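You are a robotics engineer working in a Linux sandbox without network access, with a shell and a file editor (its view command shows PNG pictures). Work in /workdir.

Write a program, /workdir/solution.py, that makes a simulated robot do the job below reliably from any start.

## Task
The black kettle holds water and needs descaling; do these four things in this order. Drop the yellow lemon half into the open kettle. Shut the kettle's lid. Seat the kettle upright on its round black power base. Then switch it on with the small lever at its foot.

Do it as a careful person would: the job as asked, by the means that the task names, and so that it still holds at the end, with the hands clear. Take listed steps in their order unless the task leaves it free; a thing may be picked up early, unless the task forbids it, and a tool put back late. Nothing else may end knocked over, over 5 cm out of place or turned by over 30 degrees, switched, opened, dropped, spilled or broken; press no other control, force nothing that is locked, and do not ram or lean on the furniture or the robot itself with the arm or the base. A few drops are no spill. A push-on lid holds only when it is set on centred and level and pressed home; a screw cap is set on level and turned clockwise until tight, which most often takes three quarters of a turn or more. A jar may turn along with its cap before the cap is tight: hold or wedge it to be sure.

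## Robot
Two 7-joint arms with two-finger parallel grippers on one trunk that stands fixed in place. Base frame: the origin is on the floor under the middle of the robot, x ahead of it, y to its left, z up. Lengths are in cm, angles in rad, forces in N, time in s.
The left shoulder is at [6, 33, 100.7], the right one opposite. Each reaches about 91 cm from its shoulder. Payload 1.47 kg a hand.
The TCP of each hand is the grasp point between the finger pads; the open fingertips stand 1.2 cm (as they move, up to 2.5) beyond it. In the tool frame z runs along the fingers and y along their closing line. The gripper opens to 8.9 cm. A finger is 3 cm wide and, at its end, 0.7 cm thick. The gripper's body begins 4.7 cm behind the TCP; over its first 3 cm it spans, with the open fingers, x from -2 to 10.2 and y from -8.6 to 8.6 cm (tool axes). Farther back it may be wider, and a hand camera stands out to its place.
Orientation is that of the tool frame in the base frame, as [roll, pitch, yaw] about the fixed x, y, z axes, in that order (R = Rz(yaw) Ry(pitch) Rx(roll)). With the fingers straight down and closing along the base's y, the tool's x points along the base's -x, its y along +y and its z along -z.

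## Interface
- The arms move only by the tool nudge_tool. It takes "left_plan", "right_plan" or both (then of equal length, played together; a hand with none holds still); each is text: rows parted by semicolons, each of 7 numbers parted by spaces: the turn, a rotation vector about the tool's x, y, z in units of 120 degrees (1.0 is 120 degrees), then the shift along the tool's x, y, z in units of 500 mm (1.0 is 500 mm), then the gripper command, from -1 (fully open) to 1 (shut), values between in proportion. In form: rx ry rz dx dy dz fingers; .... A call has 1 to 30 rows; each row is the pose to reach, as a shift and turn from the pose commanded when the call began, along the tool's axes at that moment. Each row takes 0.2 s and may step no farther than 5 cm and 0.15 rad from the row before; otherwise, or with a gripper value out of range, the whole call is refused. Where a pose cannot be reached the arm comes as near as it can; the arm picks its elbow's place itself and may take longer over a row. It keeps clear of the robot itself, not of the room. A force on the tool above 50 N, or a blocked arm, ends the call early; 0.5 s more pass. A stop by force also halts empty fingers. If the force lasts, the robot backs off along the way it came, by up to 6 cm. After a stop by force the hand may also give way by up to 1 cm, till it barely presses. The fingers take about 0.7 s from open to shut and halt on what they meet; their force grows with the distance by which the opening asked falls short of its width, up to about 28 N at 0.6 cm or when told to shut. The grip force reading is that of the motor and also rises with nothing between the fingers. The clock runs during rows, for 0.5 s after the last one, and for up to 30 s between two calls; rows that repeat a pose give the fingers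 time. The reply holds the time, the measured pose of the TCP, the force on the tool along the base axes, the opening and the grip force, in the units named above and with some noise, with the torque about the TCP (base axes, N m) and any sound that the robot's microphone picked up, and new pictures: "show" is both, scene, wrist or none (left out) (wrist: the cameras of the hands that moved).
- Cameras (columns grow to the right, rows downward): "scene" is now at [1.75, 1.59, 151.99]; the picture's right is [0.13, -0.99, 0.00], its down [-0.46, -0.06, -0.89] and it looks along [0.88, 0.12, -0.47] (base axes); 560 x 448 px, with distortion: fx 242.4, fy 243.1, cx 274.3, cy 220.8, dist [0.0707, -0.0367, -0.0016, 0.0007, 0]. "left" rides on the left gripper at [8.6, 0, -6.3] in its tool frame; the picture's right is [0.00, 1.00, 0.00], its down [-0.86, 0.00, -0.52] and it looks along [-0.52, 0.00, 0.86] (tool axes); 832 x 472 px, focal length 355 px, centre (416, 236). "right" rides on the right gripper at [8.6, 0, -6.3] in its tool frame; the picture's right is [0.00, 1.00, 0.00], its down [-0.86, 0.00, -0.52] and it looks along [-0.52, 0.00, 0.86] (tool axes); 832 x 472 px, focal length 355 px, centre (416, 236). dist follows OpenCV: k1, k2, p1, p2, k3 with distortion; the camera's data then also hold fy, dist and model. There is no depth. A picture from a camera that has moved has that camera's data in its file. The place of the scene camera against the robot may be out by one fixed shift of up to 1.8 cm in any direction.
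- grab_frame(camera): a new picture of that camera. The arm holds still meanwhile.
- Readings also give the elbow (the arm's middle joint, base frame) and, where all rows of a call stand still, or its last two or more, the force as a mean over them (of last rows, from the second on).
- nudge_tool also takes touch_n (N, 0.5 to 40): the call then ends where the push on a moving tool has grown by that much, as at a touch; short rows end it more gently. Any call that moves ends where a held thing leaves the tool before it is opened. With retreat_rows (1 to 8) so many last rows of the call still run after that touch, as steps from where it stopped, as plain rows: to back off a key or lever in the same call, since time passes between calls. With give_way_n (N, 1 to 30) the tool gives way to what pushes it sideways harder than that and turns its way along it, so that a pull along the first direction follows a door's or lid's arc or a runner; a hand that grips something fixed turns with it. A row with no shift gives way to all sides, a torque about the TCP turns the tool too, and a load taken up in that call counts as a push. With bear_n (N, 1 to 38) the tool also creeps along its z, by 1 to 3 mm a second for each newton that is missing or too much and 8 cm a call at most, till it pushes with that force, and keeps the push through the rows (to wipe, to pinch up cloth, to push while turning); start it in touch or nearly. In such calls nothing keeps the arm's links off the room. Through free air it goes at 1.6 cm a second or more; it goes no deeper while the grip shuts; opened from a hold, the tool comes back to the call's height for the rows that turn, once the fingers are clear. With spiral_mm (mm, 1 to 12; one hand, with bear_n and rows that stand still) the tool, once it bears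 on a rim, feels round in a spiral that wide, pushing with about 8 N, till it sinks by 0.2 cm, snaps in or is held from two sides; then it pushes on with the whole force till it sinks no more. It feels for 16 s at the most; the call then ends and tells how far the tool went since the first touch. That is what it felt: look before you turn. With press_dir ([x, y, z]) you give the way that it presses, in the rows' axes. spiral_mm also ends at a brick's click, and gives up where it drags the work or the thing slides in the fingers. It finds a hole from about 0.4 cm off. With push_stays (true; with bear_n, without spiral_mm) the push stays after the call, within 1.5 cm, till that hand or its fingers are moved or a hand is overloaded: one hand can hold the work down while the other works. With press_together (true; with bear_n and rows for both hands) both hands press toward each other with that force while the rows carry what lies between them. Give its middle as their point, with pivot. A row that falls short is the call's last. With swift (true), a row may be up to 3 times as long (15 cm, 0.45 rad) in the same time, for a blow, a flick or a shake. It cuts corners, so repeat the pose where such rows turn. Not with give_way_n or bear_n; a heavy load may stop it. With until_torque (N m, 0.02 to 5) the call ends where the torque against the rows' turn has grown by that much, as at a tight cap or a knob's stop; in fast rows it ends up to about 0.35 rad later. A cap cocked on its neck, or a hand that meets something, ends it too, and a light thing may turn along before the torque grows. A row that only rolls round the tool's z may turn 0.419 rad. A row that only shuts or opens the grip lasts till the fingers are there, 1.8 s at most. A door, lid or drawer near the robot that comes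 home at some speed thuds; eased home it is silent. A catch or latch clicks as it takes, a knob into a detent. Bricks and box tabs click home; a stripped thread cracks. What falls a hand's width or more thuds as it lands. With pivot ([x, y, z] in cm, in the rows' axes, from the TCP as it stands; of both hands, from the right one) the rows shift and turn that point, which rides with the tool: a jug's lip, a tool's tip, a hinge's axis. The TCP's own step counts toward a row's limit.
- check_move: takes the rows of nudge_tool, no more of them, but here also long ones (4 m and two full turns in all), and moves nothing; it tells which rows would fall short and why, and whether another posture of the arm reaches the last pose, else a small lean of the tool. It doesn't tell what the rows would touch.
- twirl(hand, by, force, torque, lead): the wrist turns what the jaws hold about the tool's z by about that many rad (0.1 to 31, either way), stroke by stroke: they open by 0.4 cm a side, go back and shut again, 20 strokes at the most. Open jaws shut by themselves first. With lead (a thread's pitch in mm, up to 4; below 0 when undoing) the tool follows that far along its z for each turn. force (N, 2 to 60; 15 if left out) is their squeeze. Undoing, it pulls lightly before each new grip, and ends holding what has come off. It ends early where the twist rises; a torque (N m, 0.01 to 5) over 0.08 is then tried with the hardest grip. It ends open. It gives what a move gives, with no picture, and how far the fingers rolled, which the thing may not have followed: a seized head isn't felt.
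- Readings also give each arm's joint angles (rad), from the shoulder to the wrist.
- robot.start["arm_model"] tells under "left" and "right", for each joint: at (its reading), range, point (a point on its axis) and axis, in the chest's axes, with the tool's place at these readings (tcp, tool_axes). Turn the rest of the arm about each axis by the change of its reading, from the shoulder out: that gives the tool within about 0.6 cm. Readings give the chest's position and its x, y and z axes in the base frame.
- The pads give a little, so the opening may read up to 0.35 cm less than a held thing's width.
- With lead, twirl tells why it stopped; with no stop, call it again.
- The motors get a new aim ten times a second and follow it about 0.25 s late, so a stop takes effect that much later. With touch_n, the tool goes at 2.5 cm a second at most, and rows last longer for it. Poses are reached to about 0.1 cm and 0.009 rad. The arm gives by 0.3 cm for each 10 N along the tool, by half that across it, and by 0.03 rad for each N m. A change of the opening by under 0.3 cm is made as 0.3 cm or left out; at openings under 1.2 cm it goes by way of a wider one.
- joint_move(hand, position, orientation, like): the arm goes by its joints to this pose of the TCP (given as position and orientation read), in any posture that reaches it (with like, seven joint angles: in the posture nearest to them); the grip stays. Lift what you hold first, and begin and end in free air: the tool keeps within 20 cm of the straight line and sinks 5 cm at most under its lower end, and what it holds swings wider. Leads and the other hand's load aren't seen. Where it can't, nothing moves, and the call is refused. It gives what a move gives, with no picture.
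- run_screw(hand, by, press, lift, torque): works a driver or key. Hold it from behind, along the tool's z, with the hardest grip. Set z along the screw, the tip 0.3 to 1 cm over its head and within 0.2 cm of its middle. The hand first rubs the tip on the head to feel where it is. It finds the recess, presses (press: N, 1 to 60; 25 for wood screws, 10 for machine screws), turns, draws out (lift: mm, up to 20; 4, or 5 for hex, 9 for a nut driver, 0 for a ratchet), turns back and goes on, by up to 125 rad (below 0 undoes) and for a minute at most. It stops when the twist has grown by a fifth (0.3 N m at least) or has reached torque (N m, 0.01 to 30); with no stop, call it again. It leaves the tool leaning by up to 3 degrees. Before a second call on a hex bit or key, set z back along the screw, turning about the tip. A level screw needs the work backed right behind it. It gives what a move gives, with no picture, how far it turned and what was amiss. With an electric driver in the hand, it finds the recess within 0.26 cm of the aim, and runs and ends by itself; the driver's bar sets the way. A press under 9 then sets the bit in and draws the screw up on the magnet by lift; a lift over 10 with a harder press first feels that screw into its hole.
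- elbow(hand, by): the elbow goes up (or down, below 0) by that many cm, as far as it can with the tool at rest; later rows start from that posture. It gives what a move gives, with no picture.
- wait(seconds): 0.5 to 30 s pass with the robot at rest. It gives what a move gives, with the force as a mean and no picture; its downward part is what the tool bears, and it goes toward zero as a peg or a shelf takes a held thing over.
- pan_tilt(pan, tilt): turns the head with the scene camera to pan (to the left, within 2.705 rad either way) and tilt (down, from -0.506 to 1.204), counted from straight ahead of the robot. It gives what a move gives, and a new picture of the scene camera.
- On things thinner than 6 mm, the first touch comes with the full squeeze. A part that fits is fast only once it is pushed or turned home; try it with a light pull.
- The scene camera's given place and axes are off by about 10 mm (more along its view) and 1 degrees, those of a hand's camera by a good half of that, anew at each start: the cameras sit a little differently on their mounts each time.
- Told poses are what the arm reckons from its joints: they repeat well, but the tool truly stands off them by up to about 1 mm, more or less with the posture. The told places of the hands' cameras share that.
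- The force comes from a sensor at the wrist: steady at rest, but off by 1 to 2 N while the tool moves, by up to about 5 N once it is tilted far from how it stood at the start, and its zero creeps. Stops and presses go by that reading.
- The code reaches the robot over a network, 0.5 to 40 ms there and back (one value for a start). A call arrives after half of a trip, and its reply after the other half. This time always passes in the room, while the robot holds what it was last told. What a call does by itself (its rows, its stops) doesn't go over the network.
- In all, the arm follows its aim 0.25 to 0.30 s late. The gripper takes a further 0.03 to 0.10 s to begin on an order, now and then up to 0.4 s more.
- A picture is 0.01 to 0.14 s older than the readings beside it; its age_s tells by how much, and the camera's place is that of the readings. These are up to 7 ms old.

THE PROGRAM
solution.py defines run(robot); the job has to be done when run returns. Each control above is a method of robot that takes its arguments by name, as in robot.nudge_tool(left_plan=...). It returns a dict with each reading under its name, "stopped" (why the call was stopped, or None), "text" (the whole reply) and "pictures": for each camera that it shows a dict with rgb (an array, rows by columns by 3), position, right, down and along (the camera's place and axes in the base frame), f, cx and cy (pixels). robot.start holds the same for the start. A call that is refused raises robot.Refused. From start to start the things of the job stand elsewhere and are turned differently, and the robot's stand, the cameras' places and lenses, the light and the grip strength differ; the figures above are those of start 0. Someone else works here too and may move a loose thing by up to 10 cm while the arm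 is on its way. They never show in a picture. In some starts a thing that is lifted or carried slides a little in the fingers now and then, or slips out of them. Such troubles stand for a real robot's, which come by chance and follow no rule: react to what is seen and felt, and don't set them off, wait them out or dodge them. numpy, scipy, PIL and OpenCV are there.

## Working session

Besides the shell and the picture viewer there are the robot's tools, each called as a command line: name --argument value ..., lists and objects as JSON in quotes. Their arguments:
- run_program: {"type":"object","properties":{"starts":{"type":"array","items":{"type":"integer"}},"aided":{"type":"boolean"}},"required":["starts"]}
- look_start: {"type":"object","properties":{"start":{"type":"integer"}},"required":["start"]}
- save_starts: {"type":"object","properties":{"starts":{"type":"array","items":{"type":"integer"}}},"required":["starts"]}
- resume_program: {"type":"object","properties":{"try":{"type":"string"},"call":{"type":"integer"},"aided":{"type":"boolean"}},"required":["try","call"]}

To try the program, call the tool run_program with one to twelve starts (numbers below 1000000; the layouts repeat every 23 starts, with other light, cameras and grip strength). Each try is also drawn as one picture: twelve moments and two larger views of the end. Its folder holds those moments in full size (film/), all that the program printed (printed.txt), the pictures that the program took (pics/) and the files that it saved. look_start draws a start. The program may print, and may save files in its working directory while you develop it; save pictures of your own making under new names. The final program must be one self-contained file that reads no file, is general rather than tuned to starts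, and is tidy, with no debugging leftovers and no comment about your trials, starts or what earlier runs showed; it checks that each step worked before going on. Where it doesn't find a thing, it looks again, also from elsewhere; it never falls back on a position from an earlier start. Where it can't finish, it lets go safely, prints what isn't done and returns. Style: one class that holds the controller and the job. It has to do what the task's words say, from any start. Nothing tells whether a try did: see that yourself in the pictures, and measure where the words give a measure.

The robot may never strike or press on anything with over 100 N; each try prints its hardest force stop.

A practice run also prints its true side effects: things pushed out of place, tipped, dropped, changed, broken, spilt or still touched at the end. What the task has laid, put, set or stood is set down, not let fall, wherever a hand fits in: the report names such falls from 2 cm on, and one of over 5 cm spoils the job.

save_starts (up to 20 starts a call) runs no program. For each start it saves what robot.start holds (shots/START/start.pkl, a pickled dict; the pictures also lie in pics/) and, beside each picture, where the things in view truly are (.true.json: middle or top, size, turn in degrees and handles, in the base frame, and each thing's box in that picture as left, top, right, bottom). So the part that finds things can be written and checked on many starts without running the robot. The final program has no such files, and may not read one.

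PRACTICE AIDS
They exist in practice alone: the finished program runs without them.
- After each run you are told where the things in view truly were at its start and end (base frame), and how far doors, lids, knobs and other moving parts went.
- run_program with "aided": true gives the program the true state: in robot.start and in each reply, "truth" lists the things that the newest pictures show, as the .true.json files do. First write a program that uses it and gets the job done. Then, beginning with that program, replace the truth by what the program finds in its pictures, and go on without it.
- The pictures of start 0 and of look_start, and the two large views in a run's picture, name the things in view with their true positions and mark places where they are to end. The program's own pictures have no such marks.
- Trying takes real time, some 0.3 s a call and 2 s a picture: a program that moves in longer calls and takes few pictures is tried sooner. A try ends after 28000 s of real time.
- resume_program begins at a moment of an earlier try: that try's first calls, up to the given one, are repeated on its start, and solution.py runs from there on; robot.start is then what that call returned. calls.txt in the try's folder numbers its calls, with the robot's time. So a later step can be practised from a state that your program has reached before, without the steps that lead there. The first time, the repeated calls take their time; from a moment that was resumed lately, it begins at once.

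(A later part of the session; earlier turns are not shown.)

```bash
cd /workdir && sed -n 420,1000p solution.py
```

```text
    return steps[best] + nudge * (steps[1] - steps[0]), sureness(peak) * (score.max(1) > 0)


def best_shift(image, pixels, normals, reach):
    """The shift in the picture, within reach (pixels), that lays most of an outline on edges."""
    thin = slice(None, None, 1 + len(pixels) // 90)
    steps = np.linspace(-reach, reach, 2 * min(int(reach / 1.4) + 1, 18) + 1)
    shifts = np.stack(np.meshgrid(steps, steps), -1).reshape(-1, 1, 2)
    score = sureness(edge(image, pixels[thin] + shifts, normals[thin])).mean(1)
    score *= 1 - 0.15 * (shifts[:, 0] ** 2).sum(1) / reach ** 2
    return shifts[score.argmax(), 0], score.max()


def camera_offset(view, point, axes):
    """How sure a hand's camera is of its open fingertips, and the shift of it that suits them."""
    corners = np.stack([FINGERTIP, FINGERTIP[::-1] * [1, -1, 1]])
    counts = np.array([[7, 4, 0, 10, 8], [8, 10, 0, 4, 7]])
    own = np.vstack([np.linspace(a, b, 2 * count + 1)[1::2] for finger, row in zip(corners, counts)
                     for a, b, count in zip(finger, finger[1:], row)])
    sides = np.repeat(np.diff(corners, axis=1).reshape(-1, 3), counts.ravel(), 0)
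    found = []
    for depth in np.linspace(-2.2, 2.2, 23):
        pixels, beside = (project(view, np.r_[0, 0, depth, 0, 0, 0], point + each @ axes.T)
                          for each in (own, own + 0.01 * sides))
        normals = unit(beside - pixels)[:, ::-1] * [-1, 1]
        shift, score = best_shift(view["black"], pixels, normals, 38)
        distance = (point - view["position"]) @ view["axes"][:, 2] - depth
        found.append((score, *-shift * distance / view["f"], depth))
    return max(found)[0], np.array(max(found)[1:])


def pinched(lever):
    """How far a held thing may stray: it swings about the fingers, and slides mainly downward."""
    swings = np.eye(3)[[2, 0, 1]]
    play = np.diag([0.25, 0.25, 0.8, 0.05, 0.05, 0.05])
    play[:3, 3:] = 0.05 * np.cross(swings, lever).T
    return play


def on_rind(place, heading):
    """The pose of a lemon half that has rolled over and lies with its cut face aslant."""
    along, across, _ = rot_z(heading).T
    return np.r_[place[:3] - along + 3.3 * UP, 0, 2.34 * across[:2]]


def propped(place, base):
    """The pose of a kettle that has come down on the rim of its base, or leans on it."""
    away = unit(place[:3] - base[:3])
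    lean = 0.2 * (np.linalg.norm(place[:2] - base[:2]) > 11)
    return np.r_[place[:3] + 2 * UP - 10 * lean * away, 0, lean * np.cross(UP, away)[:2]]


def aloft(place):
    return place[..., 2] > COUNTER_TOP + 0.5


def leeway(pose):
    if np.hypot(*pose[4:]) > 1:
        return TUMBLED
    return ADRIFT if aloft(pose) else STANDING


def differ(name, pose, other):
    """Whether two poses of a thing are farther apart than pictures err."""
    turned = name == "kettle" and abs(wrap(pose[3] - other[3])) > 0.15
    return turned or np.linalg.norm(pose[:2] - other[:2]) > 2.5


def slopes(function, values, step=1e-3):
    here = function(values)
    return np.stack([(function(values + d) - here) / step for d in step * np.eye(len(values))], -1)


# A route is a row of tool poses for one piece of the job: a gate that is clear of everything, an
# entry close to the thing, the pose in touch with it, and what follows. Its free choices come from
# draws between 0 and 1, so that many variants can be built and rated at once.
Stop = namedtuple("Stop", "point axes gap touch", defaults=[False])
Route = namedtuple("Route", "thing stops cost path", defaults=[None])
Plan = namedtuple("Plan", "cost hand builder draw joints")
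Hold = namedtuple("Hold", "hand offset axes")
CHOICES = 8
FORBIDDEN = 100.0
LEMON_WIDTH = 5.3
LEMON_GRIP = 3.7
LEMON_FREE = 7.5
# The spot of the pads, in the tool's frame, that takes the lemon: 0.75 inside their lowest corner.
LEMON_SPOT = np.array([-0.75, 0.0, 1.4])
CARRY_HEIGHT = 4.2
PLOUGH_HEIGHT = 2.55
SHIFT_HEIGHT = 1.1
YAWS = np.linspace(-np.pi, np.pi, 24, endpoint=False)


def spread(draws, *ranges):
    return [low + (high - low) * draws[:, k] for k, (low, high) in enumerate(ranges)]


def vectors(x, y, z):
    return np.stack(np.broadcast_arrays(x, y, z), -1)


def shortfall(value, least, plenty):
    """A cost that is 0 with plenty and 1 at the least, and forbids anything less."""
    share = np.maximum(plenty - value, 0) / (plenty - least)
    return np.where(share > 1, FORBIDDEN + 3 * share, share ** 2)


def inside_counter(scene, points):
    """How far points lie inside the edges of the free counter top."""
    x, y, _ = np.moveaxis((points - scene["counter"][:3]) @ axes_of(scene["counter"]), -1, 0)
    return np.minimum(np.minimum(x, y), SINK_BEGINS - y)


def take_route(scene, hand, draws):
    """Takes the lemon as low as the counter allows, where its sides are upright, and raises it."""
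    lemon = np.r_[placed(scene["lemon"], 0.6 * UP)[:2], COUNTER_TOP]
    swing, pitch, rise, back = spread(draws, (-1.7, 1.7), (0.2, 1.5), (8, 20), (0, 16))
    azimuth = bearing(lemon - SHOULDER[hand]) + swing
    axes = aim(azimuth, pitch)
    ahead = rot_z(azimuth)[..., 0]
    height = 0.15 + 0.75 * (np.cos(pitch) + np.sin(pitch))
    grasp = lemon + height[:, None] * UP - axes @ LEMON_SPOT
    raised = grasp + rise[:, None] * UP - back[:, None] * ahead
    stops = [Stop(grasp - 13 * axes[..., 2] + 6 * UP, axes, OPEN),
             Stop(grasp - 7 * axes[..., 2], axes, OPEN), Stop(grasp, axes, OPEN, True),
             Stop(grasp + 2 * UP, axes, LEMON_WIDTH, True), Stop(raised, axes, LEMON_WIDTH)]
    off_counter = np.maximum(12 - inside_counter(scene, raised), 0)
    on_cut_face = (axes[..., 1] @ axes_of(scene["lemon"])[:, 2]) ** 2
    return Route("lemon", stops, (pitch - 0.9) ** 2 + 0.1 * off_counter + 8 * on_cut_face)


def drop_route(scene, hand, draws):
    """Holds the lemon over the kettle's mouth, as low as the open lid lets it."""
    kettle = scene["kettle"]
    swing, pitch, back, extra = spread(draws, (-2.0, 2.0), (0.1, 1.5), (0, 8), (-4, 10))
    extra = np.maximum(extra, 0)
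    axes = aim(bearing(kettle[:3] - SHOULDER[hand]) + swing, pitch)
    lowest = placed(kettle, [-0.8, 0, 21.8]) - axes @ LEMON_SPOT
    stops = [Stop(lowest + 14 * UP - back[:, None] * axes[..., 2], axes, LEMON_WIDTH),
             Stop(lowest + (6 + 0.6 * extra[:, None]) * UP, axes, LEMON_FREE),
             Stop(lowest + extra[:, None] * UP, axes, LEMON_FREE)]
    return Route("kettle", stops, (pitch - 0.85) ** 2 + 0.5 * extra)


def lid_route(scene, hand, draws):
    """Tips the lid over with the shut fingers, from behind."""
    kettle = scene["kettle"]
    swing, pitch, side = spread(draws, (-1.8, 1.8), (0.15, 1.4), (-3.8, 3.8))
    axes = aim(bearing(kettle[:3] - SHOULDER[hand]) + swing, pitch)
    behind, ahead = (placed(kettle, vectors(x, side, 27.6)) - 1.8 * axes[..., 2] for x in (11, 2))
    stops = [Stop(behind - 5 * axes[..., 2] + 8 * UP, axes, 0.0), Stop(behind, axes, 0.0),
             Stop(ahead, axes, 0.0, True), Stop(ahead + 8 * UP, axes, 0.0)]
    # The fingers should point at the lid's back or along it, not reach over its edge.
    over = np.maximum(axes[..., 2] @ axes_of(kettle)[:, 0], 0)
    return Route("kettle", stops, 0.1 * side ** 2 + 4 * over ** 2)


def lever_route(scene, hand, draws):
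    """Presses the lever with the lowest corner of the shut fingers."""
    kettle = scene["kettle"]
    swing, pitch = spread(draws, (-1.7, 1.7), (0.35, 1.3))
    lever = placed(kettle, LEVER)
    axes = aim(bearing(lever - SHOULDER[hand]) + swing, pitch)
    touch = lever - 2.5 * axes[..., 2] + 1.4 * axes[..., 0]
    outward = rot_z(kettle[3] + LEVER_ANGLE)[:, 0]
    stops = [Stop(touch - 9 * axes[..., 2] + 5 * UP + 3 * outward, axes, 0.0),
             Stop(touch + 2.5 * UP, axes, 0.0), Stop(touch - 0.6 * UP, axes, 0.0, True)]
    return Route("kettle", stops, (pitch - 0.7) ** 2)


def handle_hold(side, share, _):
    """The handle lies aslant between the fingers, which jams it against the kettle's weight."""
    axes = aim(side * np.pi / 2, 0.05 + 0.35 * share, side * 0.6)
    return [12.45, 0, 12] + 0.6 * axes[..., 2], axes, 7.4


def tow_hold(_, share, __):
    """The handle's upper bend is pinched from behind, to slide the kettle over the counter."""
    return np.array([10.3, 0, 17.4]), aim(np.pi, 0.1 + 1.1 * share), 5.0


def rim_hold(side, share, place):
    """The rim of the open kettle is pinched, to slide it over the counter."""
    angle = np.sign(place) * (1.1 + np.abs(place))
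    axes = aim(angle + side * np.pi / 2, 0.7 + 0.85 * share)
    return rot_z(angle) @ [5.75, 0, 18.6], axes, 3.5


def kettle_route(scene, draws, hold, waypoints, cost):
    """Grips the kettle, takes it through waypoints (place, height, turn), lets go and backs out."""
    kettle = scene["kettle"]
    side, share, place = spread(draws, (-1, 1), (0, 1), (-1, 1))
    point, axes, gap = hold(np.where(side < 0, -1, 1), share, place)

    def stop(origin, frame, back=0):
        held, tool = origin + (frame @ point[..., None])[..., 0], frame @ axes
        return Stop(held - back * tool[..., 2], tool, gap, not back)

    each = np.zeros(len(draws))
    path = [(vectors(at[..., 0], at[..., 1], COUNTER_TOP + height + each), kettle[3] + turn + each)
            for at, height, turn in [(kettle, waypoints[0][1], 0), *waypoints]]
    goal, now, then = path[-1][0], axes_of(kettle), rot_z(path[-1][1])
    stops = [stop(kettle[:3] + 7 * UP, now, 12), stop(kettle[:3], now, 7), stop(kettle[:3], now),
             *(stop(origin, rot_z(yaw)) for origin, yaw in path),
             stop(goal, then, 7), stop(goal + 7 * UP, then, 12)]
    return Route("kettle", stops, cost, path)


def seat_route(lever_costs, heading, scene, hand, draws):
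    """Carries the kettle onto its base, turned so that the lever can be reached.

    Given a heading, it comes in that way just over the rim, to plough the cord out of the dish.
    """
    kettle, base = scene["kettle"], scene["base"]
    turn, swing = spread(draws[:, 3:], (-2.6, 2.6), (-0.6, 0.6))
    cost = np.interp(kettle[3] + turn, YAWS, lever_costs, period=2 * np.pi) + 0.2 * np.abs(turn)
    if heading is None:
        share = max(1 - 18 / np.linalg.norm(base[:2] - kettle[:2]), 0)
        waypoints = [(kettle + share * (base - kettle), CARRY_HEIGHT, share * turn),
                     (base, CARRY_HEIGHT, turn)]
    else:
        entry = base[:3] - 13 * rot_z(heading + swing)[..., 0]
        waypoints = [(entry, CARRY_HEIGHT, turn), (entry, PLOUGH_HEIGHT, turn),
                     ((entry + base[:3]) / 2, PLOUGH_HEIGHT, turn), (base, PLOUGH_HEIGHT, turn)]
        cost = cost + 3 * swing ** 2
    return kettle_route(scene, draws, handle_hold, waypoints + [(base, SEAT_HEIGHT, turn)], cost)


def shift_route(hold, scene, hand, draws):
    """Moves the kettle on the counter to where both hands reach it and its handle is handy."""
    kettle = scene["kettle"]
    turn, x, y = spread(draws[:, 3:], (-2.6, 2.6), (-22, 10), (-20, 20))
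    goal = np.r_[kettle[:2], COUNTER_TOP] + vectors(x, y, 0) @ rot_z(-bearing(kettle))
    cost = (awkwardness(scene, goal, kettle[3] + turn) + 0.04 * np.hypot(x, y)
            + 3 * (hold is not handle_hold) + 2 * shortfall(inside_counter(scene, goal), 7.5, 10)
            + 2 * shortfall(np.linalg.norm(goal - scene["base"][:3], axis=1), 19, 23))
    height = kettle[2] - COUNTER_TOP + SHIFT_HEIGHT if hold is handle_hold else 0.0
    return kettle_route(scene, draws, hold, [(goal, height, turn), (goal, 0.0, turn)], cost)


def awkwardness(scene, place, yaw):
    """How badly a kettle stands for the hand that is nearest to the base."""
    base = scene["base"][:3]
    carrier, other = sorted(SHOULDER.values(), key=lambda at: np.linalg.norm(base - at))
    near, far = (np.linalg.norm(place - at, axis=-1) for at in (carrier, other))
    return (5 * np.abs(wrap(yaw - bearing(carrier - place) - 1.0))
            + 0.3 * np.maximum(np.abs(near - 62) - 6, 0) + 0.3 * np.maximum(far - 76, 0))


def steps_of(stops):
    """Tool poses, gaps and touch marks in small steps along stops, and the step of each stop."""
    steps, marks = [stops[0]], [0]
    for a, b in zip(stops, stops[1:]):
        turn = rotvec(np.swapaxes(a.axes, 1, 2) @ b.axes)
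        length = np.linalg.norm(b.point - a.point, axis=1) / 5 + np.linalg.norm(turn, axis=1) / 0.3
        count = int(np.clip(length.max(), 1, 14)) + 1
        for share in np.arange(1, count + 1) / count:
            steps.append(Stop(a.point + share * (b.point - a.point), a.axes @ rot(share * turn),
                              b.gap, b.touch or a.touch and share < 1))
        marks.append(len(steps) - 1)
    points, axes, gaps, touch = zip(*steps)
    return np.stack(points, 1), np.stack(axes, 1), np.array(gaps), np.array(touch), marks


class Setback(Exception):
    """A step did not go as meant; it is begun anew."""


class Descaler:
    """Sees the kitchen, plans the arms' routes and does the job."""

    def __init__(self, robot):
        self.robot = robot
        self.state = dict(robot.start)
        self.asked = {hand: OPEN for hand in HANDS}
        self.rest = {hand: REST for hand in HANDS}
        self.sounds = ""
        self.random = np.random.default_rng(0)
        self.mounts = np.zeros(6 * len(CAMERAS))
        self.mount_trust = MOUNT_TRUST
        self.sights = {}
        self.fingers_seen = {hand: 0.42 for hand in HANDS}
        self.views = []
        self.poses = {}
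        self.lid = "open"
        self.hold = None
        self.unloaded = np.zeros(3)
        self.way_out = []
        self.lemon_way = None
        self.fell_over_mouth = False
        self.lemon_inside = False
        self.switched_on = False
        self.shifts = 0
        self.slants = cycle((0.0, 1.1, -1.1))

    # ---------------------------------------------------------------- moving

    def call(self, control, **arguments):
        try:
            reply = getattr(self.robot, control)(**arguments)
        except self.robot.Refused as refusal:
            raise Setback(f"{control} was refused: {refusal}") from refusal
        self.state.update(reply)
        lines = reply["text"].splitlines()
        self.sounds += "".join(line for line in lines if line.startswith("heard"))
        return reply

    def tool(self, hand):
        return (np.array(self.state[hand + "_position"]),
                Rotation.from_euler("xyz", self.state[hand + "_orientation"]).as_matrix())

    def joints(self, hand):
        return np.array(self.state[hand + "_joint angles"])

    def gap(self, hand):
        return self.state[hand + "_finger_gap"]

    def force(self, hand):
        return np.array(self.state[hand + "_ft_force"])

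    def lemon_hand(self):
        """The hand that holds the lemon, if one does."""
        for hand in HANDS:
            if self.asked[hand] == LEMON_GRIP and self.gap(hand) > LEMON_GRIP + 0.15:
                return hand
        return None

    def rows(self, hand, turns, shifts, **options):
        """Plays turns and shifts in the tool's axes; returns why the arm was stopped, if it was."""
        fingers = np.full(len(turns), 1 - 2 * self.asked[hand] / OPEN)
        table = np.c_[turns / (2 * np.pi / 3), shifts / 50, fingers]
        text = "; ".join(" ".join(f"{value:.5f}" for value in row) for row in table)
        return self.call("nudge_tool", **{hand + "_plan": text}, **options)["stopped"]

    def grip(self, hand, gap):
        if gap != self.asked[hand] or abs(gap - self.gap(hand)) > 0.5:
            self.asked[hand] = gap
            self.rows(hand, np.zeros((3, 3)), np.zeros((3, 3)))

    def remaining(self, hand, point, axes):
        """The turn and the shift, in the tool's axes, that take it to a pose."""
        here, frame = self.tool(hand)
        return rotvec(frame.T @ axes), (point - here) @ frame

    def move(self, hand, point, axes, pace=3.0, **options):
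        """Takes the tool through free air along a straight line, at about pace cm a row."""
        for attempt in range(8):
            turn, shift = self.remaining(hand, point, axes)
            miss = max(np.linalg.norm(shift), 30 * np.linalg.norm(turn))
            if miss < 0.25 + 0.15 * attempt:
                return
            part = min(1.0, 27 * pace / miss)
            count = math.ceil(part * miss / pace) + 1
            shares = part * (1 - np.cos(np.pi * np.r_[1:count + 1, count] / count))[:, None] / 2
            stopped = self.rows(hand, shares * turn, shares * shift, **options)
            if stopped or np.linalg.norm(self.force(hand)) > 24:
                raise Setback(stopped or f"the {hand} hand presses on something")
        raise Setback(f"the {hand} arm falls short")

    def feel(self, hand, point, axes, force, pace=0.5):
        """Takes the tool slowly toward a pose; tells whether it met something on the way."""
        for _ in range(2):
            turn, shift = self.remaining(hand, point, axes)
            miss = max(np.linalg.norm(shift), 30 * np.linalg.norm(turn))
            if miss > 0.3:
                count = min(math.ceil(miss / pace), 29)
                shares = np.r_[1:count + 1, count][:, None] / count
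                if self.rows(hand, shares * turn, shares * shift, touch_n=force):
                    return True
        return False

    def astray(self, hand, joints):
        """How far any part of an arm is from where a posture would put it."""
        there, here = (arm_balls(hand, each, OPEN) for each in (joints, self.joints(hand)))
        return np.linalg.norm(there - here, axis=1).max()

    def travel(self, hand, goal):
        """Takes an arm by its joints to a posture, round whatever is in the way."""
        for attempt in range(6):
            if self.astray(hand, goal) < 4 + attempt:
                return
            for joints in self.legs(hand, goal):
                point, axes = (each[6] for each in chain(hand, joints))
                angles = Rotation.from_matrix(axes).as_euler("xyz")
                try:
                    reply = self.call("joint_move", hand=hand, position=point.tolist(),
                                      orientation=angles.tolist(), like=joints.tolist())
                except Setback:
                    break
                if reply["stopped"]:
                    raise Setback(reply["stopped"])
                if self.astray(hand, joints) > 6:
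                    break
        if np.linalg.norm(self.tool(hand)[0] - chain(hand, goal)[0][6]) > 3:
            raise Setback(f"the {hand} arm finds no way")

    # ---------------------------------------------------------------- seeing

    def snap(self, camera):
        """A new picture, with a mask of where the robot itself is in it."""
        view = prepared(self.call("grab_frame", camera=camera)["pictures"][camera])
        view["mount"] = 6 * CAMERAS.index(camera) + np.arange(6)
        view["robot"] = np.zeros(view["black"].shape, np.float32)
        circle = lathe([(1.0, 0.0)], count=12)[:, :2]
        for hand in HANDS:
            for *centre, radius in arm_balls(hand, self.joints(hand), self.gap(hand)):
                ray = np.array(centre) - view["position"]
                if ray @ view["axes"][:, 2] > radius + 1:
                    side = unit(np.cross(ray, view["axes"][:, 1]))
                    rim = centre + (1.1 * radius + 0.4) * circle @ [side, unit(np.cross(ray, side))]
                    paint(view["robot"], self.pixels(view, rim))
        return view

    def pixels(self, view, points):
        return project(view, self.mounts[view["mount"]], points)

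    def parts(self, name):
        return KETTLE_PARTS[self.lid] if name == "kettle" else PARTS[name]

    def hidden(self, view, name):
        """Where the robot or another black thing hides a thing or blends with it."""
        mask = view["robot"].copy()
        for other in ("kettle", "base"):
            if other != name and other in self.poses and (other, name) != ("base", "lemon"):
                for part in self.parts(other):
                    paint(mask, self.pixels(view, placed(self.poses[other], part)))
        return mask

    def focus(self):
        """The middle of the work; until the counter is found, where the head looked at first."""
        if "counter" in self.poses:
            return placed(self.poses["counter"], WORK_MIDDLE)
        return rot_z(self.robot.start["head pan, tilt"][0]) @ AHEAD

    def sweep(self, name, views):
        """The places on the counter where a thing's bulk stands out most from what is round it."""
        foot, head, height = BULK[name]
        places = np.stack(np.meshgrid(np.arange(25, 130, 1.25), np.arange(-60, 80, 1.25),
                                      [COUNTER_TOP]), -1) @ rot_z(-bearing(self.focus()))
        near = np.linspace(-1.3, 1.3, 7)
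        up = np.linspace(0.1, 0.9, 1 + int(height / 4))
        angles = np.r_[near, near + np.pi, 0 * up + np.pi / 2, 0 * up - np.pi / 2]
        shares = np.r_[0 * near, 0 * near + 1, up, up]
        score = 0
        for view in views:
            toward = view["position"] - places
            around = np.arctan2(toward[..., 1], toward[..., 0]) + angles
            outward = np.stack([np.cos(around), np.sin(around), 0 * around], -1)
            rim = (places + outward * (foot + (head - foot) * shares)[:, None]
                   + (height * shares)[:, None] * UP)
            inner, outer = (self.pixels(view, rim + outward * way) for way in (-1.3, 1.5))
            image, hidden = view[COLOUR[name]], self.hidden(view, name)
            clear = sample(hidden, inner, 1.0) + sample(hidden, outer, 1.0) == 0
            contrast = np.tanh((sample(image, inner) - sample(image, outer)) / 0.3)
            score = score + (clear * contrast).sum(-1) / (clear.sum(-1) + 0.3 * len(angles))
        peaks = (score == ndimage.maximum_filter(score, 7)) & (score > 0.45)
        return [np.r_[place, 0, 0, 0] for place in places[peaks, 0][np.argsort(-score[peaks])[:3]]]

    def headings(self, pose, views):
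        """The two turns of a kettle at this place that suit the pictures best."""
        poses = np.array([np.r_[pose[:3], yaw, pose[4:]] for yaw in YAWS])
        score = np.zeros(len(poses))
        for view in views:
            hidden = self.hidden(view, "kettle")
            for k, turned in enumerate(poses):
                points, normals = outline(view, self.mounts[view["mount"]], turned,
                                          self.parts("kettle"), hidden)
                if len(points) > 10:
                    reach = 2.2 * pixels_per_cm(view, pose[:3])
                    pixels = self.pixels(view, placed(turned, points))
                    score[k] += best_shift(view["black"], pixels, normals, reach)[1]
        score *= (score >= np.roll(score, 1)) & (score >= np.roll(score, -1))
        return poses[np.argsort(-score)[:2]]

    def fit(self, name, masks, pose, play):
        """Draws a thing's outline onto the edges of all views, and the cameras' mounts with it."""
        parts, colour = self.parts(name), "pale yellow" if play is TUMBLED else COLOUR[name]
        start = np.r_[self.mounts, pose]
        guess = start.copy()
        prior = block_diag(self.mount_trust, np.linalg.inv(play @ play.T))
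        for search, reach in ((3.0, 4), (1.2, 4), (0, 5), (0, 4), (0, 3), (0, 2)):
            trust, pull, votes = prior.copy(), prior @ (start - guess), []
            for view, hidden in zip(self.views, masks):
                own = np.r_[view["mount"], -6:0]
                points, normals = outline(view, guess[own[:6]], guess[-6:], parts, hidden)
                if len(points) < 8:
                    continue

                def shown(values):
                    return project(view, values[:6], placed(values[6:], points))

                image, pixels = view[colour], shown(guess[own])
                scale = min(pixels_per_cm(view, placed(guess[-6:], points.mean(0))), 10.0)
                shift = np.zeros(2)
                if search:
                    shift = best_shift(image, pixels, normals, search * scale)[0]
                offsets, sure = nearest_edges(image, pixels + shift, normals, reach)
                noise = max(0.7, 0.1 * scale)
                sure = sure / (1 + (offsets / (2 * noise)) ** 4)
                votes.append(sure)
                weights = 0.2 * sure * sure.mean() ** 2 / noise ** 2
                slope = (slopes(shown, guess[own]) * normals[..., None]).sum(1)
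                trust[np.ix_(own, own)] += slope.T @ (slope * weights[:, None])
                pull[own] += slope.T @ (weights * (offsets + normals @ shift))
            guess += np.linalg.solve(trust, pull)
        supports = sorted((sure.sum() / (len(sure) + 4) for sure in votes), reverse=True) + [0, 0]
        trust = np.linalg.inv(np.linalg.inv(trust)[:-6, :-6])
        return Fit(guess[-6:], 0.7 * supports[0] + 0.3 * supports[1], trust - self.mount_trust,
                   trust @ guess[:-6] - self.mount_trust @ self.mounts)

    def adopt(self, sight, trust, pull):
        """Keeps what a sight tells of the cameras' mounts, in place of an earlier one like it."""
        self.sights[sight] = trust, pull
        trusts, pulls = zip(*self.sights.values())
        self.mount_trust = MOUNT_TRUST + sum(trusts)
        self.mounts = np.linalg.solve(self.mount_trust, sum(pulls))

    def calibrate(self, hand, view):
        """Places a hand's camera by the clearest sight of its own open fingertips."""
        point, axes = self.tool(hand)
        score, offset = camera_offset(view, point, axes)
        if score > self.fingers_seen[hand]:
            self.fingers_seen[hand] = score
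            slope = np.zeros((3, len(self.mounts)))
            tip = (point - view["position"]) @ view["axes"]
            slope[:, view["mount"]] = np.c_[np.eye(3), np.cross(np.eye(3), tip).T]
            weighted = slope.T / (np.array([0.07, 0.07, 0.15]) * (1 if score > 0.53 else 3)) ** 2
            self.adopt(hand, weighted @ slope, weighted @ offset)

    def guesses(self, name):
        """Poses to begin a fit from, when a thing is not where it was last seen."""
        views = self.views
        if name == "counter":
            own = np.array([FITTINGS[mark][:2] + (0,) for mark in ("sponge", "bottle")])
            poses = []
            for sponge, bottle in product(self.sweep("sponge", views), self.sweep("bottle", views)):
                if abs(np.linalg.norm(bottle - sponge) - np.linalg.norm(own[1] - own[0])) < 5:
                    yaw = bearing(bottle - sponge) - bearing(own[1] - own[0])
                    corner = (sponge + bottle)[:3] / 2 - rot_z(yaw) @ own.mean(0)
                    poses.append(np.r_[corner, yaw, 0, 0])
            return poses
        places = self.sweep(name, views)
        if name == "kettle":
            places, base = places[:2], self.poses.get("base")
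            places += [propped(place, base) for place in places
                       if base is not None and np.linalg.norm(place[:2] - base[:2]) < ON_BASE + 2]
            return [pose for place in places for pose in self.headings(place, views)]
        if name == "lemon" and self.lemon_way:
            return places + [on_rind(place, yaw) for place in places[:2] for yaw in YAWS[::3]]
        return places

    def find(self, name):
        """Updates a thing's pose from the last pictures; tells whether they show it."""
        last, held, fits = self.poses.get(name), name == "kettle" and self.hold, []
        apart = self.apart("kettle", "base")
        # The kettle can hide much of the base, whose earlier place is then the better guess.
        screened = name == "base" and (self.hold or apart < ON_BASE)
        if screened and self.hold and apart < 14:
            return False
        fit = partial(self.fit, name, [self.hidden(view, name) for view in self.views])
        if held:
            fits.append(fit(last, pinched(last[:3] - self.tool(self.hold.hand)[0])))
        elif name == "kettle" and apart < ON_BASE:
            fits.append(fit(last, ADRIFT))
        elif name == "lemon" and last is not None:
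            fits.append(fit(last, leeway(last)))
        elif last is not None:
            fits.append(fit(last * [1, 1, 0, 1, 0, 0] + ON_COUNTER, STANDING))
        if not fits or fits[0].support < (SEEN[name] if held else PLAIN):
            fits += [fit(pose, leeway(pose)) for pose in self.guesses(name)]

        def merit(each):
            return each.support + 0.08 * (last is not None and not differ(name, each.pose, last))

        best = max(fits, key=merit, default=None)
        if not best or merit(best) < SEEN[name]:
            return False
        if screened and best.support < PLAIN and not differ(name, best.pose, last):
            return True
        self.poses[name] = best.pose
        vantage = np.round([view["position"] / 6 for view in self.views]).astype(int).tobytes()
```

```bash
cd /workdir && sed -n 1000,1547p solution.py | head -c 29000
```

```text
        vantage = np.round([view["position"] / 6 for view in self.views]).astype(int).tobytes()
        self.adopt((name, vantage), TELLING[name] * best.trust, TELLING[name] * best.pull)
        return True

    def apart(self, one, other):
        if one in self.poses and other in self.poses:
            return np.linalg.norm(self.poses[one][:2] - self.poses[other][:2])
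        return np.inf

    def lid_standing(self):
        """How well the last pictures show an open lid above the kettle, from 0 to 1."""
        pose, votes = self.poses["kettle"], [np.zeros(5)]
        for view in self.views:
            points, normals = outline(view, self.mounts[view["mount"]], pose, KETTLE_PARTS["open"],
                                      view["robot"])
            high = points[:, 2] > 23.5
            pixels = self.pixels(view, placed(pose, points[high]))
            votes.append(nearest_edges(view["black"], pixels, normals[high], 2)[1])
        return np.concatenate(votes).mean()

    def look(self, *names):
        """Takes a picture with each camera and places the things anew; returns those not seen."""
        self.views = [self.snap(camera) for camera in CAMERAS]
        for hand, view in zip(HANDS, self.views[1:]):
            if self.gap(hand) > OPEN - 0.15 and self.fingers_seen[hand] < 0.62:
                self.calibrate(hand, view)
        if self.hold:
            self.follow_hand()
        known = set(self.poses)
        wanted = [name for name in SEEN if name in names or name in known - {"counter"}]
        # A thing seen for the first time corrects the cameras' mounts, so all are fitted again.
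        for _ in range(2):
            missing = [name for name in wanted if not self.find(name) and name in names]
            if set(self.poses) == known:
                break
        if self.hold:
            self.note_hold(self.hold.hand)
        return missing

    def note_hold(self, hand):
        """Notes how the kettle sits in a hand."""
        (point, axes), kettle = self.tool(hand), self.poses["kettle"]
        self.hold = Hold(hand, (kettle[:3] - point) @ axes, axes.T @ axes_of(kettle))

    def follow_hand(self):
        point, axes = self.tool(self.hold.hand)
        self.poses["kettle"] = pose_of(point + axes @ self.hold.offset, axes @ self.hold.axes)

    def survey(self, *names):
        """Looks with the arms out of the way, from several places if need be; tells what lacks."""
        self.rest = {hand: self.lookout(hand, REST, 1) for hand in HANDS}
        for posture, share, glance in VANTAGES:
            for hand in HANDS:
                self.travel(hand, self.lookout(hand, posture, share))
                if hand != self.lemon_hand():
                    self.grip(hand, OPEN)
            self.call("pan_tilt", pan=float(bearing(self.focus())) + glance, tilt=0.65)
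            missing = self.look(*names)
            if "kettle" in names and "kettle" not in missing:
                self.lid = "open" if self.lid_standing() > 0.35 else "shut"
            names = missing
            if not names:
                break
        return names

    def lemon_shows_inside(self):
        """Whether the last pictures show a yellow spot through the kettle's mouth."""
        mouth = placed(self.poses["kettle"], lathe([(5.0, 19.3)]))
        for view in self.views:
            mask = np.zeros_like(view["robot"])
            paint(mask, self.pixels(view, mouth))
            blur = 0.4 * pixels_per_cm(view, self.poses["kettle"][:3])
            red, green, blue = cv2.GaussianBlur(np.float32(view["rgb"]), (0, 0), blur)[mask > 0].T
            yellow = (np.minimum(red, green) - blue) / (red + green + blue + 8)
            if len(yellow) > 50 and yellow.max() - np.median(yellow) > 0.12:
                return True
        return False

    def lamp_glow(self):
        """By how much the lever's brightest spot outshines a ring round it in the last pictures."""
        steps = np.linspace(-0.9, 0.9, 13)
        spots = placed(self.poses["kettle"], box(steps, steps, [-0.4, -0.9]) + LEVER)
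        rings = spots[:, None] + lathe([(0.95, 0)], count=10)
        glow = 0.0
        for view in self.views:
            blue = cv2.GaussianBlur(view["rgb"][..., 2].astype(np.float32), (0, 0), 0.7)
            around = np.sort(sample(blue, self.pixels(view, rings), 255.0))[:, -3]
            glow = max(glow, (sample(blue, self.pixels(view, spots)) - around).max())
        return glow

    # ---------------------------------------------------------------- planning

    def rooms(self, hand, balls, frames, other_joints=None):
        """Each ball's distance to each thing, to the counter top and to the rest of the robot."""
        other_joints = self.rest[OTHER[hand]] if other_joints is None else other_joints
        other = arm_balls(OTHER[hand], other_joints, OPEN)[1::2]
        robot = TRUNK + [(x, y, r + 2, z - r - 2, z + r + 2) for x, y, z, r in other]
        rooms = {"robot": clear_of(balls, robot),
                 "top": balls[..., 2] - balls[..., 3] - COUNTER_TOP}
        if not {"kettle", "counter"} <= set(self.poses):
            frames = dict(frames, unseen=(np.zeros(3), rot_z(bearing(self.focus()))))
        for name, (origin, axes) in frames.items():
            own = sized((balls[..., :3] - origin[..., None, :]) @ axes, balls[..., 3:])
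            rooms[name] = clear_of(own, POSTS.get(name) or KETTLE_POSTS + LID_POSTS[self.lid])
        return rooms

    def lookout(self, hand, posture, share):
        """A posture turned about the shoulder toward the work, as far as there is room."""
        turn = wrap(bearing(self.focus() - SHOULDER[hand]) - bearing(AHEAD - SHOULDER[hand]))
        aside = np.linspace(-0.8, 0.8, 17)
        options = posture + np.outer(share * turn + aside, SIGNS[hand] * np.eye(7)[0])
        rooms = self.rooms(hand, arm_balls(hand, options, OPEN), frames_of(self.poses))
        room = np.min([each.min(1) for each in rooms.values()], 0)
        return options[np.argmin(np.abs(aside) + 0.3 * np.maximum(2.5 - room, 0))]

    def hand_cost(self, hand, route, scene):
        """Rates the variants of a route by what the hand and its load meet on the way."""
        points, axes, gaps, touch, marks = steps_of(route.stops)
        frames = frames_of(scene)
        cost = route.cost + 2 * shortfall(-stretch(hand, points, axes).max(1), -64.3, -52)
        if route.path:
            held = np.clip(np.arange(len(gaps)), marks[2], marks[-3])
            turn = axes[:, held] @ np.swapaxes(axes[:, marks[2], None], 2, 3)
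            offset = frames["kettle"][0] - points[:, marks[2], None]
            origin = points[:, held] + (turn @ offset[..., None])[..., 0]
            frames["kettle"] = origin, turn @ frames["kettle"][1]
            lifted = (each[:, marks[3]:marks[-4] + 1] for each in frames["kettle"])
            cost = cost + self.load_cost(hand, scene, *lifted)
        for name, room in self.rooms(hand, hand_balls(points, axes, gaps), frames).items():
            if name in ("top", route.thing):
                room[:, touch, :10] = 99
            cost = cost + 2 * shortfall(room.min((1, 2)), 0.2, 2.5)
        return cost, points, axes, frames

    def load_cost(self, hand, scene, origins, axes):
        """Rates the way of a carried kettle; it may stay as close to things as it begins."""
        centres = origins[..., None, :] + KETTLE_BALLS[:, :3] @ np.swapaxes(axes, -1, -2)
        others = frames_of({name: pose for name, pose in scene.items() if name != "kettle"})
        rooms = self.rooms(hand, sized(centres, KETTLE_BALLS[:, 3:]), others)
        cost = 0.3 * np.maximum(6 - inside_counter(scene, origins).min(1), 0)
        for name in set(rooms) - {"top"}:
            room = rooms[name].min(2)
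            cost = cost + 2 * shortfall(room.min(1) + np.maximum(0.8 - room[:, 0], 0), 0.2, 1.4)
        return cost

    def arm_cost(self, hand, joints, points, axes, frames):
        """Rates postures to begin routes from by how the arm fares along them."""
        path, miss = [joints], 0
        for k in range(1, points.shape[1]):
            joints, off = track(hand, joints, points[:, k], axes[:, k])
            path.append(joints)
            miss = np.maximum(miss, off)
        path = np.stack(path, 1)
        cost = (shortfall(np.minimum(path - LOWEST, HIGHEST - path).min((1, 2)), 0.12, 0.5)
                + shortfall(path[..., 3].min(1), 0.6, 1.3)
                + shortfall(path[..., 1].min(1), -0.95, -0.6)
                + shortfall(-np.abs(np.diff(path, axis=1)).max((1, 2)), -0.55, -0.2)
                + shortfall(-miss, -0.2, -0.1)
                + 0.12 * np.linalg.norm(path[:, 0] - self.rest[hand], axis=1))
        kettle = frames["kettle"][0]
        if kettle.ndim > 1:
            torque = shoulder_torque(hand, path, kettle, KETTLE_WEIGHT) * aloft(kettle)
            cost = cost + 2 * shortfall(-torque.max(1), -46.5, -41)
        balls = arm_balls(hand, path, OPEN)[..., :len(ARM_BALLS), :]
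        for room in self.rooms(hand, balls, frames).values():
            cost = cost + 2 * shortfall(room.min((1, 2)), 1.0, 5.0)
        return cost

    def plan(self, builder, hand):
        """The best variant of a route for a hand; it cannot be done if its cost is FORBIDDEN."""
        best = Plan(np.inf, hand, builder, None, None)
        draws = self.random.random((500, CHOICES))
        for scatter in (0.15, 0.08, 0.04, 0.02, 0.0):
            route = builder(self.poses, hand, draws)
            cost, points, axes, frames = self.hand_cost(hand, route, self.poses)
            order = np.argsort(cost + 8 * scatter * self.random.random(len(cost)))[:20]
            starts = [(k, joints) for k in order if cost[k] < FORBIDDEN
                      for joints in self.openings(hand, points[k, 0], axes[k, 0])]
            if starts:
                own, joints = map(np.array, zip(*starts))
                if route.path:
                    frames["kettle"] = [each[own] for each in frames["kettle"]]
                total = cost[own] + self.arm_cost(hand, joints, points[own], axes[own], frames)
                first = total.argmin()
                if total[first] < best.cost:
                    best = Plan(total[first], hand, builder, draws[own[first], None], joints[first])
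                order = list(dict.fromkeys(own[np.argsort(total)]))
            parents = draws[self.random.choice(order[:6], 160)]
            draws = np.clip(parents + self.random.normal(0, scatter, parents.shape), 0, 1)
            if best.cost >= FORBIDDEN:
                draws = np.vstack([draws, self.random.random((300, CHOICES))])
        return best

    def openings(self, hand, point, axes):
        """A few postures that reach a gate with the elbow up and not leaning far back."""
        found = postures(hand, point, axes)
        found = found[(found[:, 1] > -0.8) & (found[:, 1] < 1.75) & (np.abs(found[:, 0]) < 2.2)]
        return self.random.permutation(found)[:16]

    def best_plan(self, *builders):
        return min((self.plan(builder, hand) for builder in builders for hand in HANDS),
                   key=lambda plan: plan.cost)

    def seating_plan(self, heading=None):
        """The best way to seat the kettle, with regard to the press on its lever that follows."""
        costs, draws = [], self.random.random((80, CHOICES))
        seat = self.poses["base"][:3] + SEAT_HEIGHT * UP
        for yaw in YAWS:
            scene = dict(self.poses, kettle=np.r_[seat, yaw, 0, 0])
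            costs.append(min(self.hand_cost(hand, lever_route(scene, hand, draws), scene)[0].min()
                             for hand in HANDS))
        costs = np.where(np.array(costs) < FORBIDDEN, costs, 10 * FORBIDDEN)
        return self.best_plan(partial(seat_route, costs, heading))

    def legs(self, hand, goal):
        """Postures a short leg apart on the clearest of many ways to a goal, each by one corner."""
        start, other = self.joints(hand), self.joints(OTHER[hand])
        middle = (start + goal) / 2
        reach, rise = self.random.random((2, 200, 1))
        detours = rise * (RAISED - middle) + self.random.normal(0, 0.4, (200, 7))
        corners = np.clip(middle + reach ** 2 * detours, LOWEST + 0.2, HIGHEST - 0.2)
        corners[:, [1, 3]] = np.maximum(corners[:, [1, 3]], [-0.7, 0.7])
        shares = np.linspace(0, 1, 13)[:, None]
        ways = np.concatenate([start + shares * (corners[:, None] - start),
                               corners[:, None] + shares[1:] * (goal - corners[:, None])], 1)
        balls = arm_balls(hand, ways, self.gap(hand))
        rooms = self.rooms(hand, balls, frames_of(self.poses), other)
        room = np.min([each.min(2) for each in rooms.values()], 0)
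        cost = (np.linalg.norm(np.diff(ways, axis=1), axis=2).sum(1)
                + 8 * (np.maximum(1 - room / 7, 0) ** 2).mean(1)
                + 20 * np.maximum(2 - room.min(1), 0))
        if hand == self.lemon_hand():
            inside = inside_counter(self.poses, balls[..., len(ARM_BALLS), :3])
            cost += 0.2 * np.maximum(3 - inside, 0).mean(1)
        best = cost.argmin()
        if room[best].min() < min(room[best, 0], 1.0) - 0.5:
            return []
        legs = []
        for a, b in ((start, corners[best]), (corners[best], goal)):
            count = math.ceil(np.abs(b - a).max() / 0.65 + 1e-6)
            legs += [a + (b - a) * k / count for k in range(1, count + 1)]
        return legs

    # ---------------------------------------------------------------- the job

    def route(self, plan):
        """A plan's route, for the things as they were last seen."""
        return plan.builder(self.poses, plan.hand, plan.draw)

    def stops(self, plan):
        return [(plan.hand, stop.point[0], stop.axes[0]) for stop in self.route(plan).stops]

    def approach(self, plan):
        """Brings the hand to a route's entry, watching the things; returns the route's stops."""
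        if plan.cost >= FORBIDDEN:
            raise Setback("no hand finds a route")
        hand, route, before = plan.hand, self.route(plan), dict(self.poses)
        self.travel(OTHER[hand], self.rest[OTHER[hand]])
        if hand != self.lemon_hand():
            self.grip(hand, route.stops[1].gap)
        self.travel(hand, plan.joints)
        for k in (0, 1):
            self.way_out = self.stops(plan)[:k]
            self.move(*self.stops(plan)[k])
            if self.look(route.thing):
                raise Setback(f"the {route.thing} is lost from sight")
            for name, pose in before.items():
                if differ(name, self.poses[name], pose):
                    raise Setback(f"the {name} has been moved")
        stops = self.stops(plan)
        self.move(*stops[1])
        self.way_out = [stops[1], stops[0]]
        return stops

    def back_out(self):
        while self.way_out:
            self.move(*self.way_out.pop(0))

    def short_of(self, hand, point, axes):
        return np.linalg.norm(self.remaining(hand, point, axes)[1])

    def take_lemon(self):
        plans = [(self.plan(take_route, hand), self.plan(drop_route, hand)) for hand in HANDS]
        take, drop = min(plans, key=lambda pair: pair[0].cost + pair[1].cost)
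        if max(take.cost, drop.cost) >= FORBIDDEN:
            self.rearrange()
            return
        stops = self.approach(take)
        self.feel(*stops[2], force=6)
        self.grip(take.hand, LEMON_GRIP)
        self.lemon_way = take.joints, stops
        if not self.lemon_hand():
            self.grip(take.hand, OPEN)
            raise Setback("the fingers missed the lemon")
        del self.poses["lemon"]
        self.fell_over_mouth = False
        self.way_out = stops[3:]
        self.back_out()

    def put_back_lemon(self):
        joints, stops = self.lemon_way
        self.travel(self.lemon_hand(), joints)
        self.way_out = [stops[1], stops[0]]
        self.move(*stops[1])
        self.feel(*stops[2], force=4)
        self.grip(stops[2][0], OPEN)

    def release_lemon(self, hand):
        plan = self.plan(drop_route, hand)
        if plan.cost >= FORBIDDEN:
            self.put_back_lemon()
            raise Setback(f"the {hand} hand does not reach the kettle's mouth")
        try:
            self.feel(*self.approach(plan)[2], force=5)
            if self.look("kettle") or self.short_of(*self.stops(plan)[2]) > 1.2:
                raise Setback("the lemon is not over the kettle's mouth")
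            self.grip(hand, LEMON_FREE)
        finally:
            off_middle = np.linalg.norm(self.tool(hand)[0][:2] - self.poses["kettle"][:2])
            self.fell_over_mouth = not self.lemon_hand() and off_middle < 8
        self.call("wait", seconds=1.0)
        self.look()
        self.lemon_inside = self.lemon_shows_inside()

    def drop_lemon(self):
        if self.lid != "open":
            raise Setback("the lid is not open")
        if not self.lemon_hand():
            if self.find("lemon") or not self.survey("lemon"):
                self.take_lemon()
            elif self.fell_over_mouth:
                self.lemon_inside = True
            else:
                raise Setback("the lemon is not to be seen")
        if self.lemon_hand():
            self.release_lemon(self.lemon_hand())

    def push(self, hand):
        """The force on the hand that is at the kettle, less what it read while it was free."""
        return self.force(hand) - self.tool(hand)[1] @ self.unloaded

    def borne(self):
        """How much of the held kettle's weight the hand bears."""
        return -self.push(self.hold.hand)[2]

    def give_way(self, hand):
        """Follows the push on a hand in small steps until little of it is left."""
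        for _ in range(8):
            push = self.push(hand) @ self.tool(hand)[1]
            if np.linalg.norm(push) > 2.8:
                self.rows(hand, np.zeros((2, 3)), np.tile(0.2 * unit(push), (2, 1)))

    def bring(self, origin, yaw, pace):
        """Moves the held kettle to a place, upright; stops if it meets something or slips."""
        axes = rot_z(yaw) @ self.hold.axes.T
        force = 7.5 + np.clip(KETTLE_WEIGHT - self.borne(), 0, KETTLE_WEIGHT)
        self.move(self.hold.hand, origin - axes @ self.hold.offset, axes, pace, touch_n=force)
        self.follow_hand()

    def hover(self, origin, yaw, pace):
        """Brings the held kettle to a place; what it sags or slides is made up for first."""
        for attempt in range(6):
            kettle = self.poses["kettle"]
            try:
                self.bring(np.r_[kettle[:2], origin[2]], kettle[3], pace=0.8)
                self.bring(origin, yaw, pace)
            except Setback as setback:
                self.look()
                if attempt > 3 or "blocked" in str(setback) or self.borne() < KETTLE_WEIGHT / 2:
                    raise
                continue
            self.look()
            kettle = self.poses["kettle"]
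            if abs(kettle[2] - origin[2]) + 8 * np.hypot(*kettle[4:]) < 0.7 or attempt > 1:
                break
        if origin[2] > COUNTER_TOP + 3 and self.borne() < KETTLE_WEIGHT - 3:
            raise Setback("the kettle has slipped in the fingers")

    def take_kettle(self, plan):
        hand, grasp = plan.hand, self.approach(plan)[2]
        opening = self.asked[hand]
        self.unloaded = self.force(hand) @ self.tool(hand)[1]
        self.feel(*grasp, force=6)
        if self.short_of(*grasp) > 0.8:
            raise Setback("the fingers ran into the kettle")
        self.grip(hand, 0.0)
        if not max(opening - 3.6, 0.2) < self.gap(hand) < opening - 1.5:
            self.let_go(plan)
            raise Setback("the fingers missed their hold on the kettle")
        self.note_hold(hand)

    def carry(self, plan):
        """Lifts or slides the kettle along a planned route and lets go of it at the end."""
        self.take_kettle(plan)
        try:
            path = [(origin[0], yaw[0]) for origin, yaw in self.route(plan).path]
            if aloft(path[0][0]):
                self.lift_along(plan, path)
            else:
                self.move(*self.stops(plan)[-3], pace=1.0, touch_n=12)
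        finally:
            self.set_down(plan.hand)
            self.let_go(plan)

    def lift_along(self, plan, path):
        """Takes the held kettle through the air to just above its goal, watching the base."""
        first, before, lifted = self.hold, dict(self.poses), path[0]
        try:
            for k in range(len(path) - 1):
                self.hover(*path[k], pace=1.5)
                if np.linalg.norm(self.hold.offset - first.offset) > 4:
                    raise Setback("the kettle hangs askew in the fingers")
                scene = dict(self.poses, kettle=before["kettle"])
                route = plan.builder(scene, plan.hand, plan.draw)
                path = [(origin[0], yaw[0]) for origin, yaw in route.path]
                if (differ("base", scene["base"], before["base"])
                        and self.hand_cost(plan.hand, route, scene)[0] >= FORBIDDEN):
                    raise Setback("the base has been moved")
            (above, _), (goal, yaw) = path[-2:]
            self.bring(goal + min(above[2] - goal[2], 1.3) * UP, yaw, pace=0.8)
        except Setback:
            self.take_back(*lifted, goal=path[-1][0])
            raise

    def take_back(self, origin, yaw, goal):
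        """Returns a kettle whose way was cut short, so that it is not left on the base's edge."""
        self.look()
        for _ in range(3):
            kettle = self.poses["kettle"]
            at_an_end = min(np.linalg.norm(kettle[:2] - end[:2]) for end in (origin, goal)) < 1.2
            if at_an_end or self.gap(self.hold.hand) < 0.2:
                return
            with suppress(Setback):
                self.hover(np.r_[kettle[:2], origin[2]], kettle[3], pace=0.8)
                self.hover(origin, yaw, pace=1.5)

    def set_down(self, hand):
        """Lowers the held kettle until the hand no longer bears it."""
        point, axes = self.tool(hand)
        if self.borne() > 6:
            self.feel(hand, point - 5 * UP, axes, force=self.borne() - 4, pace=0.15)
        self.give_way(hand)
        self.follow_hand()
        self.hold = None

    def let_go(self, plan):
        """Opens the fingers and draws them off the kettle without taking it along."""
        hand, gap = plan.hand, self.route(plan).stops[2].gap
        for opening in (gap, gap, OPEN, OPEN):
            self.grip(hand, opening)
            self.look()
            gate, entry, grasp = self.stops(plan)[:3]
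            self.way_out = [entry, gate]
            self.feel(*grasp, force=4)
            self.give_way(hand)
            if not self.feel(*entry, force=4) and np.linalg.norm(self.push(hand)) < 3.5:
                return

    def rearrange(self):
        """Moves the kettle on the counter so that the hands get at it better."""
        self.shifts += 1
        if self.shifts > 7:
            raise Setback("no place for the kettle helps the hands")
        holds = [handle_hold]
        if self.apart("kettle", "base") > ON_BASE:
            holds += [tow_hold, rim_hold] if self.lid == "open" else [tow_hold]
        self.carry(self.best_plan(*(partial(shift_route, hold) for hold in holds)))

    def shut_lid(self):
        # Only an open kettle can be taken by its rim, so it is put to rights first.
        plan = self.best_plan(lid_route)
        if max(plan.cost, self.seating_plan().cost) >= (7 if self.shifts < 3 else FORBIDDEN):
            self.rearrange()
            return
        stops = self.approach(plan)
        self.feel(*stops[2], force=8)
        self.way_out, self.lid = stops[3:], "shut"
        self.back_out()

    def seated(self):
        return self.apart("kettle", "base") < 1.1 and np.hypot(*self.poses["kettle"][4:]) < 0.04

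    def seat_kettle(self):
        self.switched_on, heading = False, None
        # A kettle that stands in the dish and yet does not sit has the cord under it.
        if self.apart("kettle", "base") < 5:
            plug = placed(self.poses["counter"], FITTINGS["plug"][:2] + (0,))
            heading = bearing(plug - self.poses["base"][:3]) + next(self.slants)
        plan = self.seating_plan(heading)
        if plan.cost < FORBIDDEN:
            self.carry(plan)
        else:
            self.rearrange()

    def switch_on(self):
        plan = self.best_plan(lever_route)
        if plan.cost >= FORBIDDEN:
            self.seat_kettle()
            return
        hand, point, axes = self.approach(plan)[2]
        self.sounds = ""
        self.feel(hand, point - 0.8 * UP, axes, force=5, pace=0.2)
        self.back_out()
        self.look()
        self.switched_on = self.lamp_glow() > 90 or "click" in self.sounds

    def undone(self):
        """The steps that are still to do, in their order, by what was last seen and heard."""
        steps = [("drop the lemon into the kettle", self.drop_lemon, self.lemon_inside),
                 ("shut the lid", self.shut_lid, self.lid == "shut"),
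                 ("seat the kettle on its base", self.seat_kettle, self.seated()),
                 ("switch the kettle on", self.switch_on, self.switched_on)]
        return [(words, step) for words, step, done in steps if not done]

    def retire(self):
        """Lets go of what is still held and takes the arms away."""
        try:
            self.back_out()
            if self.lemon_hand():
                self.put_back_lemon()
                self.back_out()
            for hand in HANDS:
                self.travel(hand, self.rest[hand])
        except Setback as setback:
            print(f"Setback: {setback}.")

    def run(self):
        """Takes stock and does the first step that is not done, until none is left."""
        for _ in range(20):
            try:
                self.back_out()
                missing = self.survey("kettle", "base", *{"counter"} - set(self.poses))
                if missing:
                    raise Setback(f"the {missing[0]} is not to be seen")
                if not self.undone():
                    print("Done.")
                    return
                words, step = self.undone()[0]
                print(f"Next: {words}.")
                step()
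            except (Setback, ValueError) as setback:
                print(f"Setback: {setback}.")
        self.retire()
        print("Not done:", "; ".join(words for words, _ in self.undone()))


def run(robot):
    Descaler(robot).run()
```

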